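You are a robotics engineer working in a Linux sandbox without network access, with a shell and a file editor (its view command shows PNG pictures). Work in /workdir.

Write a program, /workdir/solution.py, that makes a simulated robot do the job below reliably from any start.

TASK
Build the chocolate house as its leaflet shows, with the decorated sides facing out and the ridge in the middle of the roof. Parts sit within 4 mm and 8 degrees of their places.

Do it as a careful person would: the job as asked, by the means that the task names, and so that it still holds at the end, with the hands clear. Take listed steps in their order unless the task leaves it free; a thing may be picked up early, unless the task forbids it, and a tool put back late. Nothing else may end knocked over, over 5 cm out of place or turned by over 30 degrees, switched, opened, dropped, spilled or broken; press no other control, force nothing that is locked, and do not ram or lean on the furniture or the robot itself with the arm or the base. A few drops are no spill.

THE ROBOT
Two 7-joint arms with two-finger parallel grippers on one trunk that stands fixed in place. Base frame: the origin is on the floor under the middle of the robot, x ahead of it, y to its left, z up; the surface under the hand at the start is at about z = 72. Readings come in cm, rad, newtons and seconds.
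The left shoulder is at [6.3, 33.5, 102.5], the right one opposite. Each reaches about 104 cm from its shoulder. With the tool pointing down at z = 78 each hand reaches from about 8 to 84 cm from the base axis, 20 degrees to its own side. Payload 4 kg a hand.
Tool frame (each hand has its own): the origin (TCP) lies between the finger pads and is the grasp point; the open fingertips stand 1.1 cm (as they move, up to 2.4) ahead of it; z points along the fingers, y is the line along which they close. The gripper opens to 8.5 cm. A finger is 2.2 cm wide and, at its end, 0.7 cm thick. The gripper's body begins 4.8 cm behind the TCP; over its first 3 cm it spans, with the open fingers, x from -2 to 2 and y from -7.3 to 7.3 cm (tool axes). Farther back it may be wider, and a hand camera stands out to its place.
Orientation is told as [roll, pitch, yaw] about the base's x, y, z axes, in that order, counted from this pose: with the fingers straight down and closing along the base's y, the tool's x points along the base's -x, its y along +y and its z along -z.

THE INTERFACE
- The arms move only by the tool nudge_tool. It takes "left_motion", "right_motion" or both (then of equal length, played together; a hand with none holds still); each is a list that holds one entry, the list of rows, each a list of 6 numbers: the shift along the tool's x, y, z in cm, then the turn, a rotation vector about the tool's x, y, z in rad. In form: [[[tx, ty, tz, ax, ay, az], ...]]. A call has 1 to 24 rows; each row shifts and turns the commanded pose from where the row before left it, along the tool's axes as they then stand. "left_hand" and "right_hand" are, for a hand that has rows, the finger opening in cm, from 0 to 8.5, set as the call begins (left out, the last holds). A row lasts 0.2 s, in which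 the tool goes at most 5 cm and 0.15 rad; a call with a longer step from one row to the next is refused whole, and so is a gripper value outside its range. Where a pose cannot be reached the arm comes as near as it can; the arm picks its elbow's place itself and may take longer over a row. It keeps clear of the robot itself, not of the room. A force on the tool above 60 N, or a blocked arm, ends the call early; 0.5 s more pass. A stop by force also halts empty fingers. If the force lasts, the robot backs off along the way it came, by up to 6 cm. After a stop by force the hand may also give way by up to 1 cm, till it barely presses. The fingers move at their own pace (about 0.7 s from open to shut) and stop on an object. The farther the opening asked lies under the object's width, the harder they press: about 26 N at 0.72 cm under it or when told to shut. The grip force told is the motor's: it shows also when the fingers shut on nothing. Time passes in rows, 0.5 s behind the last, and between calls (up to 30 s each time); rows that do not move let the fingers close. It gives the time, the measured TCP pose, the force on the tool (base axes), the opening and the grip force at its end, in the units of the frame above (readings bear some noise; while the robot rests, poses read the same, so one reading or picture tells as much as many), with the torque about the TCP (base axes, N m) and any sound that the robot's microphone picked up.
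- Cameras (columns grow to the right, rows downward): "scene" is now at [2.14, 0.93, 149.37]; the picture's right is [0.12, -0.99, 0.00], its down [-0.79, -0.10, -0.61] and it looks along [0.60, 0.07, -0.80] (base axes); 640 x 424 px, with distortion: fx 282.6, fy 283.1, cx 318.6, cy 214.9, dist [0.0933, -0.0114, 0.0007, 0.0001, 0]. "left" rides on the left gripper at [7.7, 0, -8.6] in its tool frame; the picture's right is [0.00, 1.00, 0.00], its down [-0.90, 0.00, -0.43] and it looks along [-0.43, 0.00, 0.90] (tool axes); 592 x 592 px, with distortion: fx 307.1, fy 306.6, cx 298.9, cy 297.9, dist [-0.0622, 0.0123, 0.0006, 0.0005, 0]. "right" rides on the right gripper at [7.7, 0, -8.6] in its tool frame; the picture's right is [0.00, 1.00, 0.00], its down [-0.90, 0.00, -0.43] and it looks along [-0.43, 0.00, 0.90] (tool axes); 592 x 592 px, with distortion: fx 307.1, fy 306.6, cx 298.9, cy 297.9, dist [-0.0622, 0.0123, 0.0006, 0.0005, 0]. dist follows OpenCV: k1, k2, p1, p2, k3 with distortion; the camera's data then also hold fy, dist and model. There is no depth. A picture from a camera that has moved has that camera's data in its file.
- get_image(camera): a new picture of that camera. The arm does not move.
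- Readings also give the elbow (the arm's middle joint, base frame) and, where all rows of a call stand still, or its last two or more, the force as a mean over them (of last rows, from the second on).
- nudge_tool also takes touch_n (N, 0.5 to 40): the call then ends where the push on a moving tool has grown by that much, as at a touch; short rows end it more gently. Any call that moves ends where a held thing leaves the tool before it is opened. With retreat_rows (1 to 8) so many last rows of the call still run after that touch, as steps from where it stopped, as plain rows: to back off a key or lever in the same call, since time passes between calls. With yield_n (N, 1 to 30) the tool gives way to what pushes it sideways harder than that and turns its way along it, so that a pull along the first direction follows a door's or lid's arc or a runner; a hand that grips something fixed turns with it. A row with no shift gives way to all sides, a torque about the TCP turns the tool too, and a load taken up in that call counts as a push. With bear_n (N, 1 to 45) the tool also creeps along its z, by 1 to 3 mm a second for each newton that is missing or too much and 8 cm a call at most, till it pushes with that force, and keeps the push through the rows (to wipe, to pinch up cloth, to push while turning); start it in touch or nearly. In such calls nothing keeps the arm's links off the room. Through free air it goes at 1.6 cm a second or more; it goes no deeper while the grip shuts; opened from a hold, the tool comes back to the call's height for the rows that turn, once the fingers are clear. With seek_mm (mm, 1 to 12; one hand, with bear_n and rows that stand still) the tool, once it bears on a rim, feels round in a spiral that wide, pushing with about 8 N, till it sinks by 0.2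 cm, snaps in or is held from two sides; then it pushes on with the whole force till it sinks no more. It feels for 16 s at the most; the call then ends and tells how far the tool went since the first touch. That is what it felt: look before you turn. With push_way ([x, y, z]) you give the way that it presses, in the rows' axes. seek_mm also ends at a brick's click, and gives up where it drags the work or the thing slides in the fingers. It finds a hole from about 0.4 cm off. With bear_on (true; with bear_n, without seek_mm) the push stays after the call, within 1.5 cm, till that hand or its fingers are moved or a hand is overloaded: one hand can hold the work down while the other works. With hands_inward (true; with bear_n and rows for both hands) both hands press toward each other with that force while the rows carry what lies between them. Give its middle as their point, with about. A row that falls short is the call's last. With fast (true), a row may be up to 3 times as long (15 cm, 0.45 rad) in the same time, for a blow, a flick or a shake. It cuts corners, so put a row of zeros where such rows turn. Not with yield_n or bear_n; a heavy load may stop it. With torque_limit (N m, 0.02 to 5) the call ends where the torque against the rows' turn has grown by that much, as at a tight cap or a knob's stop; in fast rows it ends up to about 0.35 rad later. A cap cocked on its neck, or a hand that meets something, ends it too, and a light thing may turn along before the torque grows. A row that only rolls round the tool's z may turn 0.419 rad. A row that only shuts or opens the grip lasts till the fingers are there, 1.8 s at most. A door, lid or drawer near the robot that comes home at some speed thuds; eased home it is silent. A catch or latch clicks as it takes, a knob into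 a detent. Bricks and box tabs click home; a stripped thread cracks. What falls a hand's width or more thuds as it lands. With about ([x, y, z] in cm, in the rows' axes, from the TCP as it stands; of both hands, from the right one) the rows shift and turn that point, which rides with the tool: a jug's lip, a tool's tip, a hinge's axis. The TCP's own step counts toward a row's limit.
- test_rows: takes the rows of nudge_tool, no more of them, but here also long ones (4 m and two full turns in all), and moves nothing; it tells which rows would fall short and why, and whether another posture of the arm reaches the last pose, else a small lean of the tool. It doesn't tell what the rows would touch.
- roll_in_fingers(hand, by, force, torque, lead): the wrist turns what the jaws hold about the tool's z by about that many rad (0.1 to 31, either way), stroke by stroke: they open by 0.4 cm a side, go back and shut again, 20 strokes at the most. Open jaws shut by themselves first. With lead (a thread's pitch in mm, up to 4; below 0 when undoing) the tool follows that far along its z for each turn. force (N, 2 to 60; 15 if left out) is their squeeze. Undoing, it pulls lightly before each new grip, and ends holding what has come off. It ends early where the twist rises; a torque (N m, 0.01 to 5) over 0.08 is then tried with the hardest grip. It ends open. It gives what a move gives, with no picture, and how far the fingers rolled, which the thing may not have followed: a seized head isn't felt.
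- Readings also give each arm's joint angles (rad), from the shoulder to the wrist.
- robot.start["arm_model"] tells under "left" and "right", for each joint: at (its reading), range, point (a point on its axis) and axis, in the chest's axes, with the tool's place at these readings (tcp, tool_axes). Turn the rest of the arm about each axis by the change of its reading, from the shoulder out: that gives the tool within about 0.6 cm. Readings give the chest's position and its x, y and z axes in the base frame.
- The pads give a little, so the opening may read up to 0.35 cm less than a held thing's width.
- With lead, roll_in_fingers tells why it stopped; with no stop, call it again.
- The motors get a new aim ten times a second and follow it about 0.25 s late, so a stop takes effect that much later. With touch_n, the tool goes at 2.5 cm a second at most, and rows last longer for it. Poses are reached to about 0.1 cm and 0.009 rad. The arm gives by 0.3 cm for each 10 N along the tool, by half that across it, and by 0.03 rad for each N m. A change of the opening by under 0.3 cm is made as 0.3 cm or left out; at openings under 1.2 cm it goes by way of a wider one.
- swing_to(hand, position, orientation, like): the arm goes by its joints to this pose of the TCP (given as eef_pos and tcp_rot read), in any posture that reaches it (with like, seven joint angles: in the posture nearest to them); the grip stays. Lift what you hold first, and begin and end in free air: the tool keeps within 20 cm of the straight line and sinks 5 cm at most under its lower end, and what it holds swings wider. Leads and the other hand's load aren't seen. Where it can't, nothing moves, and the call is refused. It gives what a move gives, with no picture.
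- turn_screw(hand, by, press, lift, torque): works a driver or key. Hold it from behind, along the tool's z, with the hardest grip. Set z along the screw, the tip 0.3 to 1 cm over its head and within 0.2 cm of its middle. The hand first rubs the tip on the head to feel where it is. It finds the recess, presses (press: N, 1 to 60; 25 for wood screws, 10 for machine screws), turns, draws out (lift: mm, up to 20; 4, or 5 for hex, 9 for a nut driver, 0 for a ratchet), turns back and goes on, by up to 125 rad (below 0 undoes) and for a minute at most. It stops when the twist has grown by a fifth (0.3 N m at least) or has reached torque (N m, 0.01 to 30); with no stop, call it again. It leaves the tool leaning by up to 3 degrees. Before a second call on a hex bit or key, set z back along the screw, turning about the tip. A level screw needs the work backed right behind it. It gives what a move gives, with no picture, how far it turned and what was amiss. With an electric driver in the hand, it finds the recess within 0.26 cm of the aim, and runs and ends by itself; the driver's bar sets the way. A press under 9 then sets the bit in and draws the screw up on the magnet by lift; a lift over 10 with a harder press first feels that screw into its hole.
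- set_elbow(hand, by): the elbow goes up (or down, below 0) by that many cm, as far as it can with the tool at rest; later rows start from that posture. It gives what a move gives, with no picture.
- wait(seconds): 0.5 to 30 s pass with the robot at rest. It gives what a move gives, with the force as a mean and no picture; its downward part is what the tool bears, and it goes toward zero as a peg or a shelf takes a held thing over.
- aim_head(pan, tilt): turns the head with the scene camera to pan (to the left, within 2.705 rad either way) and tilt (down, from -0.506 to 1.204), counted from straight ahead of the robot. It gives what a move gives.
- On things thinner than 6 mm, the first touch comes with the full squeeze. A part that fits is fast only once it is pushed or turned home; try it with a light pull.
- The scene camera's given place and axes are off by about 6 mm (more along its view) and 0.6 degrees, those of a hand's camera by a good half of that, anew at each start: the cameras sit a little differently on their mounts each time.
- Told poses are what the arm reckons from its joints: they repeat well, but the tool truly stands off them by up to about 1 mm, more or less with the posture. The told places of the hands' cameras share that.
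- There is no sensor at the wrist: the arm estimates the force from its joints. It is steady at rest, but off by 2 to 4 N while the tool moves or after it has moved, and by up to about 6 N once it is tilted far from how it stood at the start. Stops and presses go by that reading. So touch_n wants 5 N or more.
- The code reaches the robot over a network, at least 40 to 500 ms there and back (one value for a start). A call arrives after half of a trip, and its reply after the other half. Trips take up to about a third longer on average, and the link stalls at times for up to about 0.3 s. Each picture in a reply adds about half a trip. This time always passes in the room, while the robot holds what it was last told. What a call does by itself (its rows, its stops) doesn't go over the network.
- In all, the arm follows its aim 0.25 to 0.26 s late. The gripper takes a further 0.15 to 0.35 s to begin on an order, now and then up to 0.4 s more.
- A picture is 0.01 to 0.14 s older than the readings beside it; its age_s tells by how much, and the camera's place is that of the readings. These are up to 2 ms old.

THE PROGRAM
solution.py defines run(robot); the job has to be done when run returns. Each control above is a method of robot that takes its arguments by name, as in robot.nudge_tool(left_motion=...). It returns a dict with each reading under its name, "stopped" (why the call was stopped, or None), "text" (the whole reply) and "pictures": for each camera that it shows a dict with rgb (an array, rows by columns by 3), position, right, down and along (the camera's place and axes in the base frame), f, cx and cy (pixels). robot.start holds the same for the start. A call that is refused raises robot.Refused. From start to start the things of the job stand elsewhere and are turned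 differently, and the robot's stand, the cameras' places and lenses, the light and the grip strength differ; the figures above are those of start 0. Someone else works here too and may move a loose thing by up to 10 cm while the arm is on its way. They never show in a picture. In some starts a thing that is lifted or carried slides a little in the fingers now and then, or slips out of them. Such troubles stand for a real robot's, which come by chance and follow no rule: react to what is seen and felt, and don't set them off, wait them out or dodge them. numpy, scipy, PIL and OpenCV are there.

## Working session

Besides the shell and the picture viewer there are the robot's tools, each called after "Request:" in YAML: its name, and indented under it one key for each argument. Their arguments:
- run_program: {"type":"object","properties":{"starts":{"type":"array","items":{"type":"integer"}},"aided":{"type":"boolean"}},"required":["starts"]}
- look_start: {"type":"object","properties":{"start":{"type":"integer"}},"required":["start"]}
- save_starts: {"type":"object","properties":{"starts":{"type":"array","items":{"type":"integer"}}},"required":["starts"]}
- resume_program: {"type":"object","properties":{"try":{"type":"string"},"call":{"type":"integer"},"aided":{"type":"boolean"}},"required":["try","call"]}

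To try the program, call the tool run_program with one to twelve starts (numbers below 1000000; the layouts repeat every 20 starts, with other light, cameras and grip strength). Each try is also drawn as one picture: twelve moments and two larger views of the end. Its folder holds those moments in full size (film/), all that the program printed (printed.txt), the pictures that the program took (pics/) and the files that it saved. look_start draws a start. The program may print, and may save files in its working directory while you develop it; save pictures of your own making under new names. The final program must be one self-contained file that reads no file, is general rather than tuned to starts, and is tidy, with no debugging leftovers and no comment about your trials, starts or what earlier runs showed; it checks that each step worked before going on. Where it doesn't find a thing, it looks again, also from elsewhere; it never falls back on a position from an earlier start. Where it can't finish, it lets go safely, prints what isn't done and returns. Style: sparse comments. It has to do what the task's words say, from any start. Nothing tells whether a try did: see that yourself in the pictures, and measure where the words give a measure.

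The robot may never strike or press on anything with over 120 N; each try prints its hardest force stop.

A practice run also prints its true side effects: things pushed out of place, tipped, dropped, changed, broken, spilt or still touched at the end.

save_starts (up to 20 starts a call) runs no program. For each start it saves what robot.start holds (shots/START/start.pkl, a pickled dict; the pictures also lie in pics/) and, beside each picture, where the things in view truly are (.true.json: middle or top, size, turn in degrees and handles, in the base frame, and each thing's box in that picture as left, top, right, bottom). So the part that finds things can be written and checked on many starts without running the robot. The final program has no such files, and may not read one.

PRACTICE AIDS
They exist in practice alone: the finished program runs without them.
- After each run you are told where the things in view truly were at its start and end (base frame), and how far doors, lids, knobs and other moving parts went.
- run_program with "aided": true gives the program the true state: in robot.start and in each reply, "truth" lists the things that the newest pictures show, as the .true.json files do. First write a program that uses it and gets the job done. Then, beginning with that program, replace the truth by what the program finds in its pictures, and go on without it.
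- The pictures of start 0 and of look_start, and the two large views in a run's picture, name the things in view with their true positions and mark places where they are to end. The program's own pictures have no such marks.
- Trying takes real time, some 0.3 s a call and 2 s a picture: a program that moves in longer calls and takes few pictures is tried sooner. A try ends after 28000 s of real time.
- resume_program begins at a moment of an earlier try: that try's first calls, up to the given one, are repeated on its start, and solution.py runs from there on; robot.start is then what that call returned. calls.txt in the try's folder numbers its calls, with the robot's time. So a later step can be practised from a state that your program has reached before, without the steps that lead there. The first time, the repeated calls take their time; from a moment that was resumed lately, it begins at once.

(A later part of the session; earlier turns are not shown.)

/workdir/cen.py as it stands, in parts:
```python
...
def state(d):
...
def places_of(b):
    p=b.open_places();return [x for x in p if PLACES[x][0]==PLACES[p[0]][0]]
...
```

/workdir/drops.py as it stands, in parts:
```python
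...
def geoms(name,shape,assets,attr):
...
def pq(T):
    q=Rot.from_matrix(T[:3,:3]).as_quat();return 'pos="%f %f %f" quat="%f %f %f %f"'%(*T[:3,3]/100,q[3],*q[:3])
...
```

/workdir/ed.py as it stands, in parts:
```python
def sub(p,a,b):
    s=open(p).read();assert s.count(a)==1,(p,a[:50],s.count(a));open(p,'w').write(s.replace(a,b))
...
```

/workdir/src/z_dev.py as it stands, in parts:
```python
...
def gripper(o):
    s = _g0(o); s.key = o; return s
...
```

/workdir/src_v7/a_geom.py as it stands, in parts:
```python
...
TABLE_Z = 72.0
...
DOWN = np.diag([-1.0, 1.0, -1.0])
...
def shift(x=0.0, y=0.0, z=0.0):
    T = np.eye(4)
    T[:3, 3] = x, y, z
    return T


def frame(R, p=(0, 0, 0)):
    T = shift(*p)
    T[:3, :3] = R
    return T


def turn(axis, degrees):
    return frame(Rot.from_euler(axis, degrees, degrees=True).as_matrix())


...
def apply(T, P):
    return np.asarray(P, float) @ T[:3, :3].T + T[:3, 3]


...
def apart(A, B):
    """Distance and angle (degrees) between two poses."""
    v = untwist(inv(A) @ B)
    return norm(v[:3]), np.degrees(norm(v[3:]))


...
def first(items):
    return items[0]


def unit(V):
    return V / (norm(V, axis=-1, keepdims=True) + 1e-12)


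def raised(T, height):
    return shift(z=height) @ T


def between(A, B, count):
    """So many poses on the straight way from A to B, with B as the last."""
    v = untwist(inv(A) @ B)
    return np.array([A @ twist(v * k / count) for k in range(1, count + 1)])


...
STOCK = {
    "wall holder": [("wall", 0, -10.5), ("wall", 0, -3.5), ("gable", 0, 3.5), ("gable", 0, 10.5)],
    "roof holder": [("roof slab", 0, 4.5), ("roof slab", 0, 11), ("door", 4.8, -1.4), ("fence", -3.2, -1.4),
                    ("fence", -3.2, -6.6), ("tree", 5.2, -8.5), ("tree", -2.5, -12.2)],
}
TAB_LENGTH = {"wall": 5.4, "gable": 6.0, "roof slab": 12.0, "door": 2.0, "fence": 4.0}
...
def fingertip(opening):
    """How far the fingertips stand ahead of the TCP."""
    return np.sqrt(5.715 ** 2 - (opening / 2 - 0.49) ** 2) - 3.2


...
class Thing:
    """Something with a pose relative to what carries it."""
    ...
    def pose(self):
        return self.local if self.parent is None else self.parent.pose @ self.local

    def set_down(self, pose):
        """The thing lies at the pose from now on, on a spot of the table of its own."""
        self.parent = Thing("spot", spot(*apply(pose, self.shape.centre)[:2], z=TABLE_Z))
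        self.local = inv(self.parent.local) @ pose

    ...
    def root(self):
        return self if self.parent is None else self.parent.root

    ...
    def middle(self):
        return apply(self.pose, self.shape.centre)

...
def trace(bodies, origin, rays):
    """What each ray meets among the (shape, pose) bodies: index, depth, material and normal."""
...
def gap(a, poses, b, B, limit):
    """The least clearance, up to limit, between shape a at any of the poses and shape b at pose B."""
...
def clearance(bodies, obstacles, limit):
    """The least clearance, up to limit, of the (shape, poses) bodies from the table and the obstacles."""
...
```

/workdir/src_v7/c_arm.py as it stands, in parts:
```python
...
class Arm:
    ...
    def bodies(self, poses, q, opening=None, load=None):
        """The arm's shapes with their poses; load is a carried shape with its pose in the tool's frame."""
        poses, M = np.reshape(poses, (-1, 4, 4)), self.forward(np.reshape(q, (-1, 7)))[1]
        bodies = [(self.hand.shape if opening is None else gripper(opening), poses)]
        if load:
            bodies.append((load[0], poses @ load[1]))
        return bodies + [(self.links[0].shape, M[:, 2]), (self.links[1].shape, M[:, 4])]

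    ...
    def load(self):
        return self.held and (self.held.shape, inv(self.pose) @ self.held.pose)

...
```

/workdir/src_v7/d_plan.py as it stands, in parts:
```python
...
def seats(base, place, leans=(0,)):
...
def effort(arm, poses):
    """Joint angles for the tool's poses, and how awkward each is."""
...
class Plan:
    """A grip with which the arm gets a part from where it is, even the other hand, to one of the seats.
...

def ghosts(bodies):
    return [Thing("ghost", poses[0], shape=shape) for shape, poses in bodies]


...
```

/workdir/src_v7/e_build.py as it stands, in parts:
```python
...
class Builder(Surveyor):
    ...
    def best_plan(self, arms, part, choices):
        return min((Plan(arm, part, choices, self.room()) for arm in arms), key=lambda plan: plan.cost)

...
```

```bash
cd /workdir && cat ed.py && cat > e1.py <<'E'
from ed import *
sub(d,'''def ghosts(bodies):''','''def laid_flat(part, middle, obstacles):
    """A copy of the part that lies level with its middle over the point; None if it would not stay so."""
    R = part.pose[:3, :3]
    up = R[:, abs(R[2]).argmax()] if part.name not in TAB_LENGTH else R[:, 1]
    R = Rot.align_vectors(Z, up * np.sign(up[2]))[0].as_matrix() @ R
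    depth = trace([(t.shape, t.pose) for t in obstacles], np.r_[middle[:2], TABLE_Z + 30], unit(np.r_[np.eye(3), -np.eye(3)] - 40 * Z))[1]
    floor = TABLE_Z + 30 - depth.max()
    T = frame(R, middle) @ shift(*-part.shape.centre)
    twin = Thing(part.name, T)
    twin.set_down(raised(T, floor + 0.04 - apply(T, part.shape.corners)[:, 2].min()))
    return twin if clearance([(part.shape, twin.pose)], obstacles, 0.1) > 0 else None


def pushing_pose(arms, part, way, length, others):
    """An arm, with its pose and joint angles, whose shut fingers can push the part so far along the level way."""
    P = apply(part.pose, part.shape.points)
    P = P[abs((P - part.middle) @ np.cross(way, Z)) < 0.7]
    rear = P[(P @ way).argmin()]
    turns = [frame(np.array([way, np.cross(Z, way), Z]).T) @ turn("x", sideways) @ turn("y", ahead) @ turn("z", yaw) @ frame(DOWN)
             for sideways, ahead, yaw in product((0, -20, 20), (0, -15, 15, 30), range(0, 360, 90))]
    tip = np.array(list(product((-1.1, 1.1), (-0.8, 0.8), [fingertip(0)])))
    for depth in (1.0, 0.6, 0.35, 0.15):
        poses = np.array([shift(*rear - way * (0.3 + (apply(T, tip) @ way).max()) - Z * (depth + apply(T, tip)[:, 2].min())) @ T
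                          for T in turns])
        options = [(cost, arm, T, q) for arm in arms for T, q, cost in zip(poses, *effort(arm, poses)) if cost < np.inf]
        for _, arm, T, q in sorted(options, key=first):
            T = next((B for B in (shift(*-back * way) @ T for back in (0, 0.3, 0.6)) if clearance([(gripper(0), B)], [part], 0.2) > 0.1), None)
            if T is not None and clearance(arm.bodies([raised(T, 3), T, *between(T, shift(*way * (length + 0.4)) @ T, 8)], q, 0), others, 0.1) > 0.05:
                return arm, T, q
    return None


def shoves(arms, part, others, leeway):
    """Pushes that bring a fallen part to where it can be gripped, the shortest first. A board in its way
    may be pushed along, by no more than the leeway."""
    ways = [k * unit(axis * (1, 1, 0)) for axis in part.pose[:3, :3].T if abs(axis[2]) < 0.75 for k in (-1, 1)]
    for length, way in product((2, 3, 4, 6, 8, 11), ways):
        path = between(part.pose, shift(*way * length) @ part.pose, 2 * length)
        met = [t for t in others if gap(part.shape, path, t.shape, t.pose, 0.1) < min(0, gap(part.shape, part.pose, t.shape, t.pose, 0.1)) - 0.15]
        if all(t.name in ("base", *STOCK) and length <= leeway for t in met):
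            twin = laid_flat(part, part.middle + way * length, others)
            start = twin and pushing_pose(arms, part, way, length, others)
            if start and any(Plan(arm, twin, [], others).cost < np.inf for arm in arms):
                yield *start, way * (length + 0.4), met


def ghosts(bodies):''')
E
python3 e1.py && cat > cen3.py <<'E'
from cen import *
from drops import geoms,pq
import mujoco
D=pickle.load(open('drops2.pkl','rb'));res=pickle.load(open('cen.pkl','rb'))
def push(part,others,T,step):
    A={};body='';roots=[t for t in others if t.parent is None or t.loose]
    for r in roots:
        body+=f'<body {pq(r.pose)}><freejoint/>'+geoms(r.name,r.shape,A,'density="%d"'%(10 if r.name=='leaflet' else 650))
        for t in others:
            if t.parent is r: body+=f'<body {pq(t.local)}>'+geoms(t.name,t.shape,A,'')+'</body>'
        body+='</body>'
    body+=f'<body name="p" {pq(part.pose)}><freejoint/>'+geoms(part.name,part.shape,A,'density="1300"')+'</body>'
    body+=f'<body mocap="true" {pq(T)}>'+geoms('gr',gripper(0),A,'')+'</body>'
    xml='<mujoco><option timestep="0.001" cone="elliptic"/><default><geom friction="0.5 0.005 0.0002" condim="6" solref="0.004 1"/></default><asset>'+''.join(f'<mesh name="{k}" vertex="{v}"/>' for k,v in A.items())+'</asset><worldbody><geom type="plane" size="2 2 .1" pos="0 0 0.72"/>'+body+'</worldbody></mujoco>'
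    m=mujoco.MjModel.from_xml_string(xml);d=mujoco.MjData(m);n=int(norm(step)*500)+1
    for k in range(n): d.mocap_pos[0]+=step/100/n;mujoco.mj_step(m,d)
    for k in range(1500): d.mocap_pos[0]+=(-unit(step)*.5/300 if k<300 else Z*5/1200)/100;mujoco.mj_step(m,d)
    mv=[]
    for k,t in enumerate(roots+[part]):
        q=d.qpos[7*k:7*k+7];P=frame(Rot.from_quat(np.roll(q[3:],-1)).as_matrix(),q[:3]*100)
        if t is part: t.set_down(P)
        elif apart(t.pose,P)[0]>.15: mv.append('%s %.1f/%.0f'%(t.name,*apart(t.pose,P)));t.local=inv(t.parent.pose)@P if t.parent else P
    return mv
def job(i):
    b,part,others=state(D[i]);out=[];lee=4;t0=time.time()
    ok=lambda O:any(Plan(a,part,[],O).cost<np.inf for a in b.arms)
    tw=[t for t in others if t.name==part.name and t.root.name in STOCK]
    if tw:
        pl=min((b.best_plan(b.arms,tw[0],seats(b.base,p)) for p in places_of(b)),key=lambda p:p.cost)
        if pl.cost<np.inf and ok([t for t in others if t is not tw[0]]):
            tw[0].parent,tw[0].local=b.base,pl.seat.rest;out.append('twin');push(part,others,shift(0,0,150),np.zeros(3))
        else: out.append('twin useless' if pl.cost<np.inf else 'twin stuck')
    for k in range(4):
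        if ok(others):return i,part.name,'OK',out,int(time.time()-t0)
        s=next(shoves(b.arms,part,others,lee),None)
        if s is None:break
        arm,T,q,step,met=s;lee-=bool(met)*round(norm(step)-.4);out.append((step.round(1).tolist(),[t.name for t in met],push(part,others,T,step)))
    return i,part.name,'FAIL',out,part.middle,part.pose[:3,1],int(time.time()-t0)
if __name__=='__main__':
    from multiprocessing import Pool
    with Pool(2) as p:
        for r in p.imap(job,[int(a) for a in sys.argv[1:]] or [i for i,r in enumerate(res) if r[0]==np.inf]):print(*r,flush=True)
E
export OMP_NUM_THREADS=1 OPENBLAS_NUM_THREADS=1; time python3 cen3.py
```

```text
def sub(p,a,b):
    s=open(p).read();assert s.count(a)==1,(p,a[:50],s.count(a));open(p,'w').write(s.replace(a,b))
def between_(p,a,b,new):
    s=open(p).read();i=s.index(a);j=s.index(b,i);open(p,'w').write(s[:i]+new+s[j:])
g='src/a_geom.py';v='src/b_vision.py';c='src/c_arm.py';d='src/d_plan.py';e='src/e_build.py';z='src/z_dev.py'
10 gable FAIL [] [74.57  8.56 73.25] [0.21 0.01 0.98] 2
16 roof slab FAIL ['twin stuck'] [61.84 24.23 76.05] [ 0.75 -0.02 -0.66] 7
18 roof slab FAIL [] [73.88 22.33 72.55] [-0.  0. -1.] 7
29 tree FAIL [] [67.56  9.39 75.16] [-0.25  0.11  0.96] 15
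34 fence FAIL [] [69.74  3.65 75.42] [0.22 0.88 0.43] 5
51 roof slab FAIL ['twin useless'] [72.55 32.2  73.07] [-0.18 -0.06 -0.98] 6
52 roof slab FAIL ['twin useless'] [71.74 25.29 73.49] [-0.07  0.2  -0.98] 8
84 roof slab OK ['twin'] 6
94 tree FAIL ['twin useless'] [45.75 29.23 75.09] [ 0.76 -0.36 -0.54] 9
122 roof slab OK ['twin useless', ([-0.3, 2.4, 0.0], ['base'], ['base 0.3/0']), ([-0.3, 2.4, 0.0], ['base'], []), ([0.5, -4.4, -0.0], [], [])] 10
153 roof slab OK ['twin'] 4
186 roof slab FAIL ['twin useless'] [58.44 31.33 73.  ] [-0.22 -0.02 -0.98] 6
219 roof slab FAIL ['twin useless', ([-2.4, -0.1, 0.0], ['roof holder'], []), ([-2.4, -0.0, 0.0], ['roof holder'], [])] [70.68 32.46 73.83] [-0.52 -0.01 -0.86] 8
255 roof slab OK ['twin'] 4
258 roof slab FAIL [] [58.37 36.73 73.46] [-0.27  0.03 -0.96] 4
288 roof slab FAIL ['twin useless', ([-3.4, -0.3, 0.0], ['roof holder'], ['roof holder 0.2/0'])] [68.26 30.34 73.81] [-0.51 -0.07 -0.86] 12
296 ridge FAIL [] [66.97 19.79 74.14] [ 0.98 -0.01 -0.21] 16
324 roof slab FAIL ['twin useless'] [64.5  26.74 73.02] [-0.24 -0.06 -0.97] 6
327 roof slab OK [([2.3, 0.5, -0.0], [], [])] 8
333 tree FAIL ['twin useless'] [42.13 17.7  75.02] [ 0.66  0.73 -0.16] 22
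335 tree FAIL ['twin useless'] [44.09  9.55 73.5 ] [0.17 0.97 0.19] 7
357 roof slab OK ['twin'] 5
394 roof slab FAIL ['twin stuck'] [68.26 19.85 76.26] [0.7  0.13 0.7 ] 5
396 roof slab OK [([2.4, 0.5, -0.0], [], [])] 6
434 fence FAIL ['twin useless'] [67.2  -4.66 72.3 ] [-0.  0.  1.] 4
450 roof slab OK ['twin'] 4
451 roof slab OK ['twin useless', ([2.3, -0.8, -0.0], [], [])] 9
480 roof slab OK ['twin'] 4
483 roof slab OK [([-2.4, 0.2, 0.0], ['roof holder'], [])] 4
485 roof slab FAIL [] [51.02 12.67 73.18] [ 0.01 -0.33 -0.94] 1
513 roof slab FAIL ['twin useless'] [48.25 21.6  75.55] [ 0.47 -0.09  0.88] 5
538 gable OK ['twin'] 2
549 roof slab OK [([-2.2, -1.0, 0.0], ['roof holder'], ['base 0.2/0'])] 3
582 roof slab OK ['twin useless', ([2.3, -0.7, -0.0], [], [])] 9
real	2m11.778s
user	4m12.201s
sys	0m1.106s
```

```bash
cd /workdir && ls && cmp solution.py final_v7.py && echo same && ls runs 2>/dev/null | tail -30
```

```text
__pycache__
all.txt
b1.py
b2.py
b3.py
b4.pkl
b4.py
b5.py
b6.py
b6.txt
b7.py
b8.py
ba0.py
bad.txt
cam.py
cen.pkl
cen.py
cen2.py
cen3.py
drops.pkl
drops.py
drops2.pkl
drops2.py
dv.py
e1.py
ed.py
ev.py
ex2.py
ex_head.py
fake.py
final_v5.py
final_v6.py
final_v7.py
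fk.sh
g1.py
g10.py
g11.py
g12.py
g13.py
g14.py
g15.py
g16.py
g17.py
g2.py
g20.py
g21.py
g22.py
g23.py
g24.py
g25.py
g26.py
g27.py
g28.py
g29.py
g3.py
g30.py
g4.py
g5.py
g6.py
g7.py
g8.py
g9.py
geo.py
lg.sh
m1.py
mk.sh
mountR0.npy
pics
rp.py
runs
s1.py
shots
solution.py
src
src_v1
src_v2
src_v3
src_v4
src_v5
src_v6
src_v7
start0
t1.py
t17.py
t18.py
t19.py
t2.py
t20.py
t3.py
t4.py
t5.py
t6.py
t7.py
v
x_drag.py
same
021_start302
021_start309
021_start312
021_start315
022_start302
022_start309
022_start312
022_start315
023_start400
023_start421
023_start442
023_start463
023_start492
023_start514
023_start535
023_start556
023_start577
023_start598
024_start604
024_start625
024_start646
024_start667
024_start688
024_start709
024_start730
024_start751
024_start773
024_start799
025_start688
026_start688
```

```bash
cd /workdir && cat m1.py | head -80; cat g26.py
```

```text
from dv import *
D={400:"b 65.7 6.3 72.8 -97;g 63.0 6.6 78 -97;g 72.3 5.4 78 83;w 67.1 1.8 75.6 -7;d 61.8 6.7 75.3 -97;t 62.1 -1.6 76.4 -97;t 64.1 14.8 76.4 -7;f 59.5 12.3 74.7 -97;f 58.2 2.0 74.7 83;s 68.0 8.6 80.7 173;s 67.4 3.4 80.7 -7;r 67.7 6.0 84.8 -97",
421:"b 49.7 3.3 72.8 -96;g 56.4 2.6 78 84;g 47.0 3.5 78 -95;w 51.3 -1.1 75.6 -6;d 45.9 3.6 75.3 -96;t 46.3 -4.7 76.4 174;t 47.9 11.7 76.4 -5;f 42.3 -1.3 74.7 84;f 43.3 9.1 74.7 84;s 52.0 5.6 80.7 174;s 51.5 0.5 80.7 -6;r 51.7 3.0 84.8 84",
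442:"b 49.0 3.6 72.8 108;g 51.6 4.5 78 108;g 42.7 1.6 78 -72;w 48.4 -0.9 75.6 18;t 54.1 -3.3 76.4 -162;t 48.9 12.3 76.4 18;f 53.9 10.7 74.7 108;f 57.2 0.9 74.7 -72;s 46.2 5.4 80.7 -162;s 48.0 0.6 80.7 18;r 47.2 3.0 84.8 108",
463:"b 48.9 -4.9 72.8 -90;g 46.2 -4.9 78 -90;g 55.6 -4.9 78 90;w 50.9 -9.1 75.6 0;w 50.9 -0.7 75.6 -180;d 45.0 -5.0 75.3 -89;t 46.3 -13.1 76.4 -179;t 46.2 3.3 76.4 0;f 42.0 -10.2 74.7 91;f 41.9 0.2 74.7 90;s 50.9 -2.3 80.7 -180;s 50.8 -7.5 80.7 0;r 50.9 -4.9 84.8 90",
492:"b 60.2 3.8 72.8 -103;g 66.7 2.3 78 77;g 57.6 4.4 78 -103;w 61.2 -0.8 75.6 -13;d 56.5 4.6 75.3 -102;t 55.8 -3.7 76.4 -103;t 59.4 12.4 76.4 -13;f 52.3 0.2 74.7 -103;f 54.6 10.3 74.7 -103;s 61.6 0.8 80.7 -13;s 62.8 5.8 80.7 167;r 62.2 3.3 84.8 77",
514:"b 58.3 -5.9 72.8 115;g 60.8 -4.7 78 115;g 52.3 -8.8 78 -65;w 58.3 -10.5 75.6 25;w 54.8 -2.9 75.6 -154;d 61.8 -4.2 75.3 115;t 64.2 -12.2 76.4 -65;t 57.1 2.6 76.4 25;f 66.8 -7.6 74.7 -65;f 62.3 1.7 74.7 116;s 57.7 -9.0 80.7 26;s 55.5 -4.4 80.7 -154;r 56.7 -6.7 84.8 -64",
535:"b 62.5 -4.3 72.8 5;g 61.9 2.3 78 -175;g 62.7 -7.0 78 5;w 66.6 -2.0 75.6 95;w 58.2 -2.7 75.6 -85;t 70.9 -6.2 76.4 95;t 54.6 -7.5 76.4 95;f 57.9 -11.6 74.7 -175;f 68.3 -10.8 74.7 4;s 64.9 -2.2 80.7 95;s 59.7 -2.5 80.7 -85;r 62.3 -2.3 84.8 5",
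556:"b 54.0 -13.7 72.8 89;g 47.3 -13.7 78 -91;g 56.7 -13.8 78 90;w 51.9 -17.9 75.6 -1;w 52.0 -9.5 75.6 179;d 57.8 -13.7 75.3 89;t 56.5 -22.0 76.4 -91;t 56.6 -5.5 76.4 0;f 60.8 -19.0 74.7 90;f 60.9 -8.6 74.7 89;s 52.0 -11.2 80.7 179;s 52.0 -16.3 80.7 -1;r 52.0 -13.7 84.8 -91",
577:"b 50.7 -2.8 72.8 -99;g 57.3 -3.8 78 81;g 48.0 -2.3 78 -99;w 52.0 -7.2 75.6 -9;d 46.9 -2.1 75.3 -99;t 46.8 -10.4 76.4 171;t 49.5 5.8 76.4 -10;f 44.7 3.5 74.7 -99;f 43.0 -6.8 74.7 81;s 53.1 -0.5 80.7 171;s 52.1 -5.6 80.7 -9;r 52.6 -3.1 84.8 81",
598:"b 48.8 0.1 72.8 -77;g 55.3 1.6 78 103;g 46.2 -0.5 78 -77;w 51.7 -3.5 75.6 13;d 45.0 -0.7 75.3 -77;t 48.1 -8.4 76.4 -167;t 44.4 7.6 76.4 13;f 43.2 -6.5 74.7 103;f 40.9 3.7 74.7 103;s 50.1 3.1 80.7 -167;s 51.4 -1.9 80.7 13;r 50.7 0.6 84.8 -77"}
N=dict(g='gable',w='wall',d='door',t='tree',f='fence',s='roof slab',r='ridge')
for s,t in D.items():
    L=[(x.split()[0],np.array(x.split()[1:],float)) for x in t.split(';')]
    B=spot(*L[0][1][:2],L[0][1][3],73.6);out=[]
    for n,v in L[1:]:
        n=N[n];dist,T=min(((norm(apply(B@T,SHAPES[n].centre)-v[:3]),B@T) for m,T in PLACES if m==n),key=first)
        per={'tree':90,'fence':180,'ridge':180}.get(n,360)
        a=(np.degrees(np.arctan2(T[1,0],T[0,0]))-v[3]+per/2)%per-per/2;out.append((dist,abs(a),n))
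    print(s,len(out),'parts; worst %.2f cm (%s), %.0f deg'%(max(out)[0],max(out)[2],max(o[1] for o in out)))
# last two hand pictures of each run, cropped round the base
import sys,glob,os,json,cv2,numpy as np
ims=[]
for d in sorted(glob.glob('runs/'+sys.argv[1]+'*'))[int(sys.argv[2]):int(sys.argv[3])]:
    fs=sorted(glob.glob(d+'/pics/*.png'),key=lambda p:int(os.path.basename(p).split('_')[0]))
    for f in fs[-2:]:
        im=cv2.imread(f);h,w=im.shape[:2]
        c=im[60:400,126:466] if h==w else im[:340,150:490]
        c=((c/255.)**.6*255).astype(np.uint8).copy();cv2.putText(c,d[-3:]+' '+os.path.basename(f),(3,14),0,.45,(255,0,0),1);ims.append(c)
ims+=[ims[0]*0]*(-len(ims)%4)
cv2.imwrite('v/a.png',np.vstack([np.hstack(ims[i:i+4]) for i in range(0,len(ims),4)]))
```

```bash
cd /workdir && ls runs/024_start604 && tail -20 runs/024_start604/printed.txt; OMP_NUM_THREADS=1 python g26.py 024 0 6; cp v/a.png v/a1.png; OMP_NUM_THREADS=1 python g26.py 024 6 10; cp v/a.png v/a2.png
```

```text
calls.txt
film
film.png
pics
printed.txt
solution.py
```

View /workdir/v/a1.png

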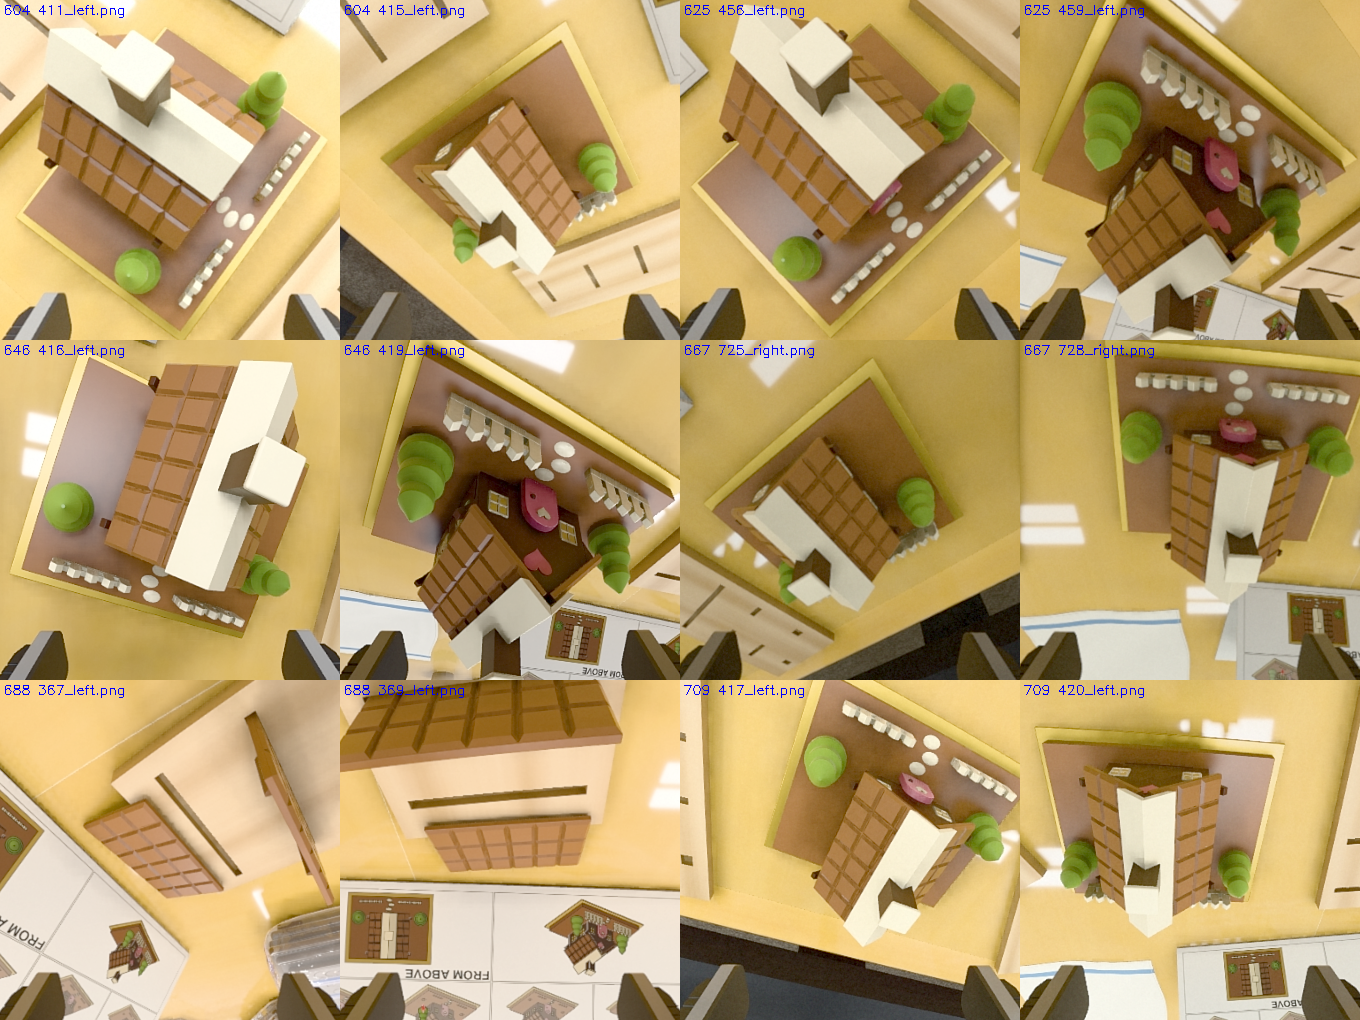

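View /workdir/v/a2.png

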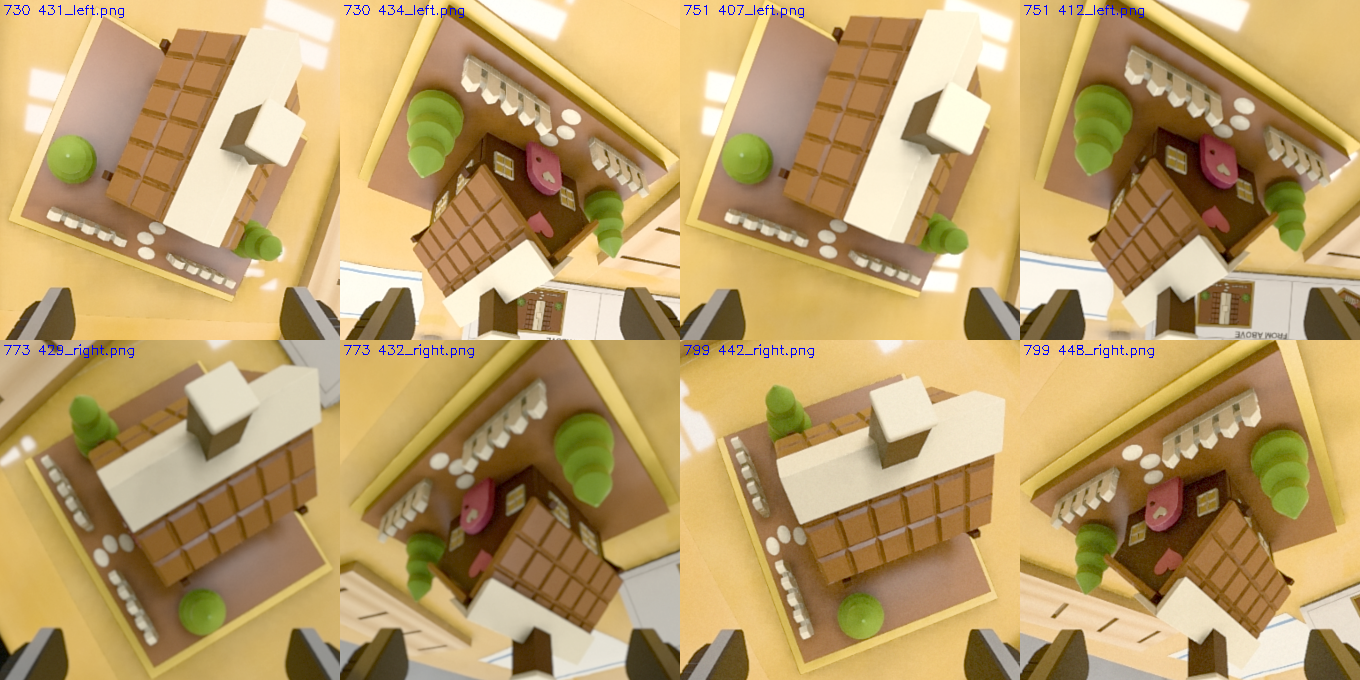

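```bash
cd /workdir && wc -l src/* && cat src/a_*.py
```

```text
   376 src/a_geom.py
   366 src/b_vision.py
   137 src/c_arm.py
   392 src/d_plan.py
   629 src/e_build.py
   156 src/z_dev.py
  2056 total
"""Builds the chocolate house: finds the parts by fitting their models to the camera pictures,
plans a grip and a way for each, and sets it into its place. Lengths are in cm."""
from collections import Counter
from contextlib import suppress
from copy import copy
from functools import lru_cache
from itertools import islice, product

import cv2
import numpy as np
from numpy.linalg import inv, norm
from scipy.linalg import eigh
from scipy.ndimage import gaussian_filter, gaussian_filter1d
from scipy.optimize import least_squares
from scipy.spatial import ConvexHull
from scipy.spatial.transform import Rotation as Rot

TABLE_Z = 72.0
TAB, SHOULDER = 0.8, 0.13
X, Y, Z = np.eye(3)
DOWN = np.diag([-1.0, 1.0, -1.0])


class Trouble(Exception):
    """A step did not work and has to be tried anew."""


class Stuck(Exception):
    """The job cannot be finished."""


# ---------------------------------------------------------------- poses

def shift(x=0.0, y=0.0, z=0.0):
    T = np.eye(4)
    T[:3, 3] = x, y, z
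    return T


def frame(R, p=(0, 0, 0)):
    T = shift(*p)
    T[:3, :3] = R
    return T


def turn(axis, degrees):
    return frame(Rot.from_euler(axis, degrees, degrees=True).as_matrix())


def spot(x, y, yaw=0.0, z=0.0):
    return shift(x, y, z) @ turn("z", yaw)


def twist(v):
    return frame(cv2.Rodrigues(np.array(v[3:], float))[0], v[:3])


def untwist(T):
    return np.r_[T[:3, 3], Rot.from_matrix(T[:3, :3]).as_rotvec()]


def apply(T, P):
    return np.asarray(P, float) @ T[:3, :3].T + T[:3, 3]


def undone(poses):
    U = np.zeros_like(poses) + np.eye(4)
    U[..., :3, :3] = poses[..., :3, :3].swapaxes(-1, -2)
    U[..., :3, 3:] = -U[..., :3, :3] @ poses[..., :3, 3:]
    return U


def spread_over(poses, P):
    """The points as they lie at each of the poses."""
    return (P @ poses[:, :3, :3].transpose(0, 2, 1) + poses[:, None, :3, 3]).reshape(-1, 3)


def apart(A, B):
    """Distance and angle (degrees) between two poses."""
    v = untwist(inv(A) @ B)
    return norm(v[:3]), np.degrees(norm(v[3:]))


def near(A, B, distance, degrees):
    return all(np.less(apart(A, B), (distance, degrees)))


def first(items):
    return items[0]


def unit(V):
    return V / (norm(V, axis=-1, keepdims=True) + 1e-12)


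def raised(T, height):
    return shift(z=height) @ T


def between(A, B, count):
    """So many poses on the straight way from A to B, with B as the last."""
    v = untwist(inv(A) @ B)
    return np.array([A @ twist(v * k / count) for k in range(1, count + 1)])


# ---------------------------------------------------------------- models

TABLE, DARK, MILK, BASE, SLOT, GOLD, WOOD, CREAM, GREEN, PINK, WINDOW, PAPER, ROBOT, UNKNOWN = range(14)


class Shape:
    """A union of convex solids, each given as (material, corner points)."""

    def __init__(self, solids, spacing=0.4):
        planes, points, tangents = [], [], []
        for _, V in solids:
            V = np.asarray(V, float)
            hull = ConvexHull(V)
            faces = hull.equations[np.unique(hull.equations.round(4) + 0.0, axis=0, return_index=True)[1]]
            planes.append(faces)
            V = V[hull.vertices]
            on = abs(V @ faces[:, :3].T + faces[:, 3]) < 1e-4
            for i, j in zip(*np.nonzero(np.triu(on.astype(int) @ on.T >= 2, 1))):
                length = norm(V[j] - V[i])
                if length > 0.25:
                    n = max(1, round(length / spacing))
                    points.append(V[i] + ((np.arange(n) + 0.5) / n)[:, None] * (V[j] - V[i]))
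                    tangents.append(np.tile((V[j] - V[i]) / length, (n, 1)))
        self.hulls = [(faces, np.min(V, 0), np.max(V, 0)) for faces, (_, V) in zip(planes, solids)]
        self.materials = np.array([m for m, _ in solids])
        self.planes = np.vstack(planes)
        self.owner = np.repeat(np.arange(len(planes)), [len(p) for p in planes])
        self.starts = np.searchsorted(self.owner, np.arange(len(planes)))
        self.points, self.tangents = np.vstack(points), np.vstack(tangents)
        self.corners = np.vstack([V for _, V in solids])
        self.skin = np.vstack([self.corners, self.points[::2]])
        self.low, self.high = self.corners.min(0), self.corners.max(0)
        self.centre = (self.low + self.high) / 2
        self.radius = norm(self.corners - self.centre, axis=1).max()

    def cast(self, origin, rays):
        """Depth, material and normal where each ray first meets the shape."""
        along = rays @ self.planes[:, :3].T
        along[along == 0] = 1e-12
        t = -(self.planes[:, :3] @ origin + self.planes[:, 3]) / along
        entering = np.where(along < 0, t, -np.inf)
        enter = np.maximum.reduceat(entering, self.starts, axis=1)
        leave = np.minimum.reduceat(np.where(along > 0, t, np.inf), self.starts, axis=1)
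        enter[(enter > leave) | (enter < 0.5)] = np.inf
        solid = enter.argmin(1)
        face = np.where(self.owner == solid[:, None], entering, -np.inf).argmax(1)
        return enter.min(1), self.materials[solid], self.planes[face, :3]

    def distance(self, P, limit):
        """A lower bound of the least distance of the points from the shape, up to limit."""
        P = P[((P > self.low - limit) & (P < self.high + limit)).all(1)]
        for planes, low, high in self.hulls if len(P) else []:
            boxed = np.maximum(low - P, P - high).max(1)
            near = boxed < limit
            if near.any():
                limit = min(limit, np.maximum(boxed[near], (P[near] @ planes[:, :3].T + planes[:, 3]).max(1)).min())
        return limit


def box(material, xs, ys, zs):
    return material, list(product(xs, ys, zs))


def sheet(material, outline, ys=(-0.3, 0.3)):
    return material, [(x, y, z) for x, z in outline for y in ys]


def mirrored(outline):
    return outline + [(-x, z) for x, z in outline]


def lathe(material, profile, sides=16, x=0.0, y=0.0, squash=1.0):
    angles = np.arange(sides) * 2 * np.pi / sides
    return material, [(x + r * np.cos(a), y + squash * r * np.sin(a), z) for r, z in profile for a in angles]


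def slot(x, y, length, width=0.7):
    return box(SLOT, (x - length / 2, x + length / 2), (y - width / 2, y + width / 2), (-0.01, 0.003))


def tab(material, length):
    return material, [(x * (length / 2 - cut), y * (0.3 - cut), z) for x, y in product((-1, 1), repeat=2)
                      for cut, z in ((0.15, -TAB), (0, -0.66), (0, SHOULDER))]


def heart(material, tip, size):
    return sheet(material, [(x * size, tip + z * size) for x, z in mirrored([(1, 1.35), (1, 1.65), (0.6, 1.95)]) + [(0, 0)]],
                 (-0.33, -0.29))


def windows(x, half, zs):
    return [box(WINDOW, (s * x - half, s * x + half), (-0.33, -0.29), zs) for s in (-1, 1)]


# A board's origin is the middle of its top. A part's origin is the middle of the line on which it
# stands; its decorated side faces -y.
HOUSE_Y, APEX, EAVE = 2.0, 9.6, 4.95
SHAPES = {
    "base": Shape(
        [box(BASE, (-10.3, 10.3), (-8.3, 8.3), (-1.3, 0)), box(GOLD, (-11.3, 11.3), (-9.3, 9.3), (-1.6, -1.3)),
         slot(0, 6.7, 6.1), slot(0, -2.7, 6.1), slot(0, -3.85, 2.1)]
        + [s for k in (-1, 1) for s in (slot(k * 4.2, 2, 0.7, 5.5), slot(k * 8.2, -2.6, 1.3, 1.3),
                                        slot(k * 5.2, -6.9, 4.1))]
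        + [lathe(CREAM, [(0.8, 0), (0.8, 0.06)], 12, x, y, 0.67) for x, y in ((0.3, -5), (-0.3, -6.2), (0.3, -7.4))]),
    "wall holder": Shape([box(WOOD, (-6.5, 6.5), (-13, 13), (-1.6, 0)), slot(0, 10.5, 6.1), slot(0, 3.5, 6.1),
                          slot(0, -3.5, 5.5), slot(0, -10.5, 5.5)]),
    "roof holder": Shape([box(WOOD, (-7.5, 7.5), (-14, 14), (-1.6, 0)), slot(0, 11, 12.1), slot(0, 4.5, 12.1),
                          slot(4.8, -1.4, 2.1), slot(-3.2, -1.4, 4.1), slot(-3.2, -6.6, 4.1),
                          slot(5.2, -8.5, 1.3, 1.3), slot(-2.5, -12.2, 1.3, 1.3)]),
    "wall": Shape([sheet(DARK, mirrored([(4.3, SHOULDER), (4.3, 4.9)])), tab(DARK, 5.4)] + windows(2.1, 1.2, (1.42, 3.56))),
    "gable": Shape(
        [sheet(DARK, mirrored([(4.5, SHOULDER), (4.5, 5.1)]) + [(0, APEX)]), tab(DARK, 6.0), heart(PINK, 5.35, 1.08)]
        + [sheet(DARK, [(k * x, z) for x, z in outline]) for k in (-1, 1) for outline in (
            [(4.5, 3.0), (5.35, 4.25), (4.5, 5.1)], [(5.35, 4.25), (5.85, 4.75), (5.45, 5.15), (EAVE, APEX - EAVE)])]
        + windows(3.0, 0.8, (1.57, 3.73))),
    "door": Shape([sheet(PINK, mirrored([(1.4, SHOULDER)] + [(1.4 * np.cos(a), 2.87 + 1.4 * np.sin(a))
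                                                             for a in np.radians([0, 20, 40, 60, 80])])),
                   tab(PINK, 2.0), heart(CREAM, 2.55, 0.56)], 0.3),
    "roof slab": Shape([(MILK, [(k * x, y, z) for k in (-1, 1) for x, y, z in (
        (5.85, -0.3, -0.63), (5.85, -0.3, 5.95), (6, -0.15, -TAB), (6, -0.15, 6.1), (6, 0.15, -TAB), (6, 0.3, -0.65), (6, 0.3, 6.1))])]
                       + [(MILK, [(k * x, y, z) for x, y in ((3.87, 0.3), (4.35, 0.3), (4.0, 0.8), (3.87, 0.8))
                                  for z in (0.9, 4.4)]) for k in (-1, 1)]),
    "ridge": Shape([sheet(CREAM, [(0, 1.55), (0, 2.02), (k * 1.94, 0.08), (k * 1.9, 0), (k * 1.55, 0)], (-6, 6))
                    for k in (-1, 1)]
                   + [sheet(DARK, [(0, 1.9), (k, 1.0), (k, 4.1), (0, 4.1)], (-1, 1)) for k in (-1, 1)]
                   + [box(CREAM, (-1.12, 1.12), (-1.12, 1.12), (4.1, 4.4))]),
    "tree": Shape([(DARK, [(x * r, y * r, z) for x, y in product((-1, 1), repeat=2)
                           for r, z in ((0.45, -TAB), (0.6, -0.6), (0.6, 0.8))]),
                   lathe(GREEN, [(1.8, 0.7), (1.8, 1.55), (1.25, 2.6)], 20),
                   lathe(GREEN, [(1.45, 2.6), (1.45, 3.4), (0.8, 4.55)]),
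                   lathe(GREEN, [(1.05, 4.55), (1.05, 5.12), (0.1, 6.5)])], 0.3),
    "fence": Shape([sheet(CREAM, mirrored([(3.1, SHOULDER), (3.1, 0.84)])), tab(CREAM, 4.0),
                    box(CREAM, (-2.6, 2.6), (-0.2, 0.2), (1.55, 1.9))]
                   + [sheet(CREAM, [(x + u, z) for u, z in mirrored([(0.45, 0.84), (0.45, 2.5)]) + [(0, 3.0)]])
                      for x in (-2.6, -1.3, 0, 1.3, 2.6)]),
    "leaflet": Shape([(PAPER, [(x, y, z) for x in (-21, 21) for y, z in ((-9.65, 0), (-0.1, 26.5), (9.65, 0))])], 1.0),
}
STOCK = {
    "wall holder": [("wall", 0, -10.5), ("wall", 0, -3.5), ("gable", 0, 3.5), ("gable", 0, 10.5)],
    "roof holder": [("roof slab", 0, 4.5), ("roof slab", 0, 11), ("door", 4.8, -1.4), ("fence", -3.2, -1.4),
                    ("fence", -3.2, -6.6), ("tree", 5.2, -8.5), ("tree", -2.5, -12.2)],
}
TAB_LENGTH = {"wall": 5.4, "gable": 6.0, "roof slab": 12.0, "door": 2.0, "fence": 4.0}
SYMMETRY = {"tree": (0, 90, 180, 270), "fence": (0, 180), "ridge": (0, 180)}

# The steps of the leaflet, with the places of the parts on the base.
ON_ROOF = shift(0, -EAVE, APEX - EAVE) @ turn("x", -45) @ shift(0, -0.3, TAB)
STEPS = [
    ("wall", [spot(4.2, HOUSE_Y, 90), spot(-4.2, HOUSE_Y, -90)]),
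    ("gable", [spot(0, 6.7, 180), spot(0, -2.7)]),
    ("door", [spot(0, -3.85)]),
    ("roof slab", [spot(0, HOUSE_Y, yaw) @ ON_ROOF for yaw in (90, -90)]),
    ("ridge", [spot(0, HOUSE_Y, 0, APEX + 0.6 * np.sqrt(2) - 1.5)]),
    ("tree", [spot(8.2, -2.6), spot(-8.2, -2.6)]),
    ("fence", [spot(5.2, -6.9), spot(-5.2, -6.9)]),
]
PLACES = [(name, T) for name, poses in STEPS for T in poses]


def flipped(name, axis):
    """A half turn of a part that keeps its middle plane and the middle of its outline."""
    middle = shift(z=SHAPES[name].centre[2])
    return middle @ turn(axis, 180) @ inv(middle)


def propped(degrees):
    """A slab turned up from the roof by so much, with its lower edge still in the gables' hooks."""
    return shift(0, 0.3, 0.6 * np.sin(np.radians(degrees)) - TAB) @ turn("x", degrees) @ shift(0, -0.3, TAB)


def postures(shape, fallen):
    """Ways in which a thing can be on a flat top, with its middle over the origin."""
    ups = [up for up in product((-1, 0, 1), repeat=3) if 0 < np.abs(up).sum() < 3] if fallen else [Z]
    turns = [frame(Rot.align_vectors(Z, unit(np.array(up)))[0].as_matrix()) for up in ups]
    return [shift(*-apply(T, shape.centre)[:2], -apply(T, shape.corners)[:, 2].min()) @ T for T in turns]


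def fingertip(opening):
    """How far the fingertips stand ahead of the TCP."""
    return np.sqrt(5.715 ** 2 - (opening / 2 - 0.49) ** 2) - 3.2


@lru_cache(maxsize=None)
def gripper(opening):
    y, z = opening / 2, fingertip(opening)
    elbow = (6.0 + 0.08 * opening, -5.4 - 0.26 * opening)
    links = [
        (1.1, [(y, z), (y + 0.7, z), (y, z - 3.75), (y + 0.7, z - 3.75)]),
        (0.75, [(y + 0.7, z - 0.6), (y + 1.3, z - 0.7), (y + 0.7, z - 3.9), (y + 1.5, z - 3.9)]),
        (1.6, [(y + 0.1, z - 3.95), (y + 1.9, z - 3.95), (y + 3.2, z - 5.0), (y + 2.6, z - 6.0), (y + 0.1, z - 5.3)]),
        (1.95, [(y + 0.1, z - 5.0), (y + 1.5, z - 5.0), (0.6, -7.7), (2.0, -8.3)]),
        (1.9, [(y + 2.0, z - 5.6), (y + 3.2, z - 5.0), (elbow[0] + 0.6, elbow[1]), (elbow[0], elbow[1] - 1.0),
               (elbow[0] - 0.8, elbow[1])]),
        (0.6, [(3.0, -8.0), (3.0, -9.5), (elbow[0], elbow[1] - 0.8), (elbow[0] - 1.2, elbow[1] + 1.0)])]
    solids = [(ROBOT, [(x, k * v, w) for x in (-half, half) for v, w in outline]) for half, outline in links for k in (-1, 1)]
    solids += [lathe(ROBOT, [(2.2, -6.4), (3.9, -8.0), (3.9, -14.5)], 10, squash=1.1),
               box(ROBOT, (-2.0, 2.0), (-2.6, 2.6), (-8.0, -5.2)),
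               box(ROBOT, (-6.3, -3.0), (-1.6, 1.6), (-11.5, -6.3)),
               sheet(ROBOT, [(6.2, -9.3), (9.2, -7.9), (10.7, -11.0), (7.6, -12.4), (3.7, -12.6)], (-1.6, 1.6)),
               lathe(ROBOT, [(4.6, -14.5), (4.6, -35.0)], 8),
               box(ROBOT, (0, 8.0), (-5.0, 5.0), (-19.0, -14.0))]
    return Shape(solids, 0.6)


class Thing:
    """Something with a pose relative to what carries it."""

    def __init__(self, name, local, parent=None, shape=None, berth=0.0):
        self.name, self.local, self.parent = name, local, parent
        self.shape = shape or SHAPES.get(name)
        self.berth, self.lost, self.tried = berth, False, []

    @property
    def pose(self):
        return self.local if self.parent is None else self.parent.pose @ self.local

    def set_down(self, pose):
        """The thing lies at the pose from now on, on a spot of the table of its own."""
        self.parent = Thing("spot", spot(*apply(pose, self.shape.centre)[:2], z=TABLE_Z))
        self.local = inv(self.parent.local) @ pose

    @property
    def loose(self):
        return self.root.name == "spot"

    @property
    def root(self):
        return self if self.parent is None else self.parent.root

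    @property
    def middle(self):
        return apply(self.pose, self.shape.centre)

    def rides_on(self, other):
        return self is other or (self.parent is not None and self.parent.rides_on(other))


def trace(bodies, origin, rays):
    """What each ray meets among the (shape, pose) bodies: index, depth, material and normal."""
    depth = np.where(rays[:, 2] < -0.02, (TABLE_Z - origin[2]) / np.minimum(rays[:, 2], -0.02), 1e4)
    material = np.where(depth < 1e4, TABLE, UNKNOWN)
    index, normal = np.full(len(rays), -1), np.tile(Z, (len(rays), 1))
    for k, (shape, T) in enumerate(bodies):
        to = apply(T, shape.centre) - origin
        near = np.nonzero(to @ to - np.maximum(rays @ to, 0) ** 2 < shape.radius ** 2)[0]
        for i in np.array_split(near, len(near) // 4000 + 1) if len(near) else []:
            t, m, n = shape.cast(apply(inv(T), origin), rays[i] @ T[:3, :3])
            hit = t < depth[i]
            i = i[hit]
            depth[i], material[i], index[i], normal[i] = t[hit], m[hit], k, n[hit] @ T[:3, :3].T
    return index, depth, material, normal


def gap(a, poses, b, B, limit):
    """The least clearance, up to limit, between shape a at any of the poses and shape b at pose B."""
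    T = inv(B) @ np.reshape(poses, (-1, 4, 4))
    centres = spread_over(T, a.centre[None])
    T = T[norm(centres - centres.clip(b.low, b.high), axis=1) < a.radius + limit]
    if not len(T):
        return limit
    return min(b.distance(spread_over(T, a.skin), limit), a.distance(spread_over(undone(T), b.skin), limit))


def clearance(bodies, obstacles, limit):
    """The least clearance, up to limit, of the (shape, poses) bodies from the table and the obstacles."""
    for shape, poses in bodies:
        limit = min(limit, spread_over(np.reshape(poses, (-1, 4, 4)), shape.corners)[:, 2].min() - TABLE_Z)
        for thing in obstacles:
            if limit > 0:
                limit = gap(shape, poses, thing.shape, thing.pose, limit + thing.berth) - thing.berth
    return limit
```

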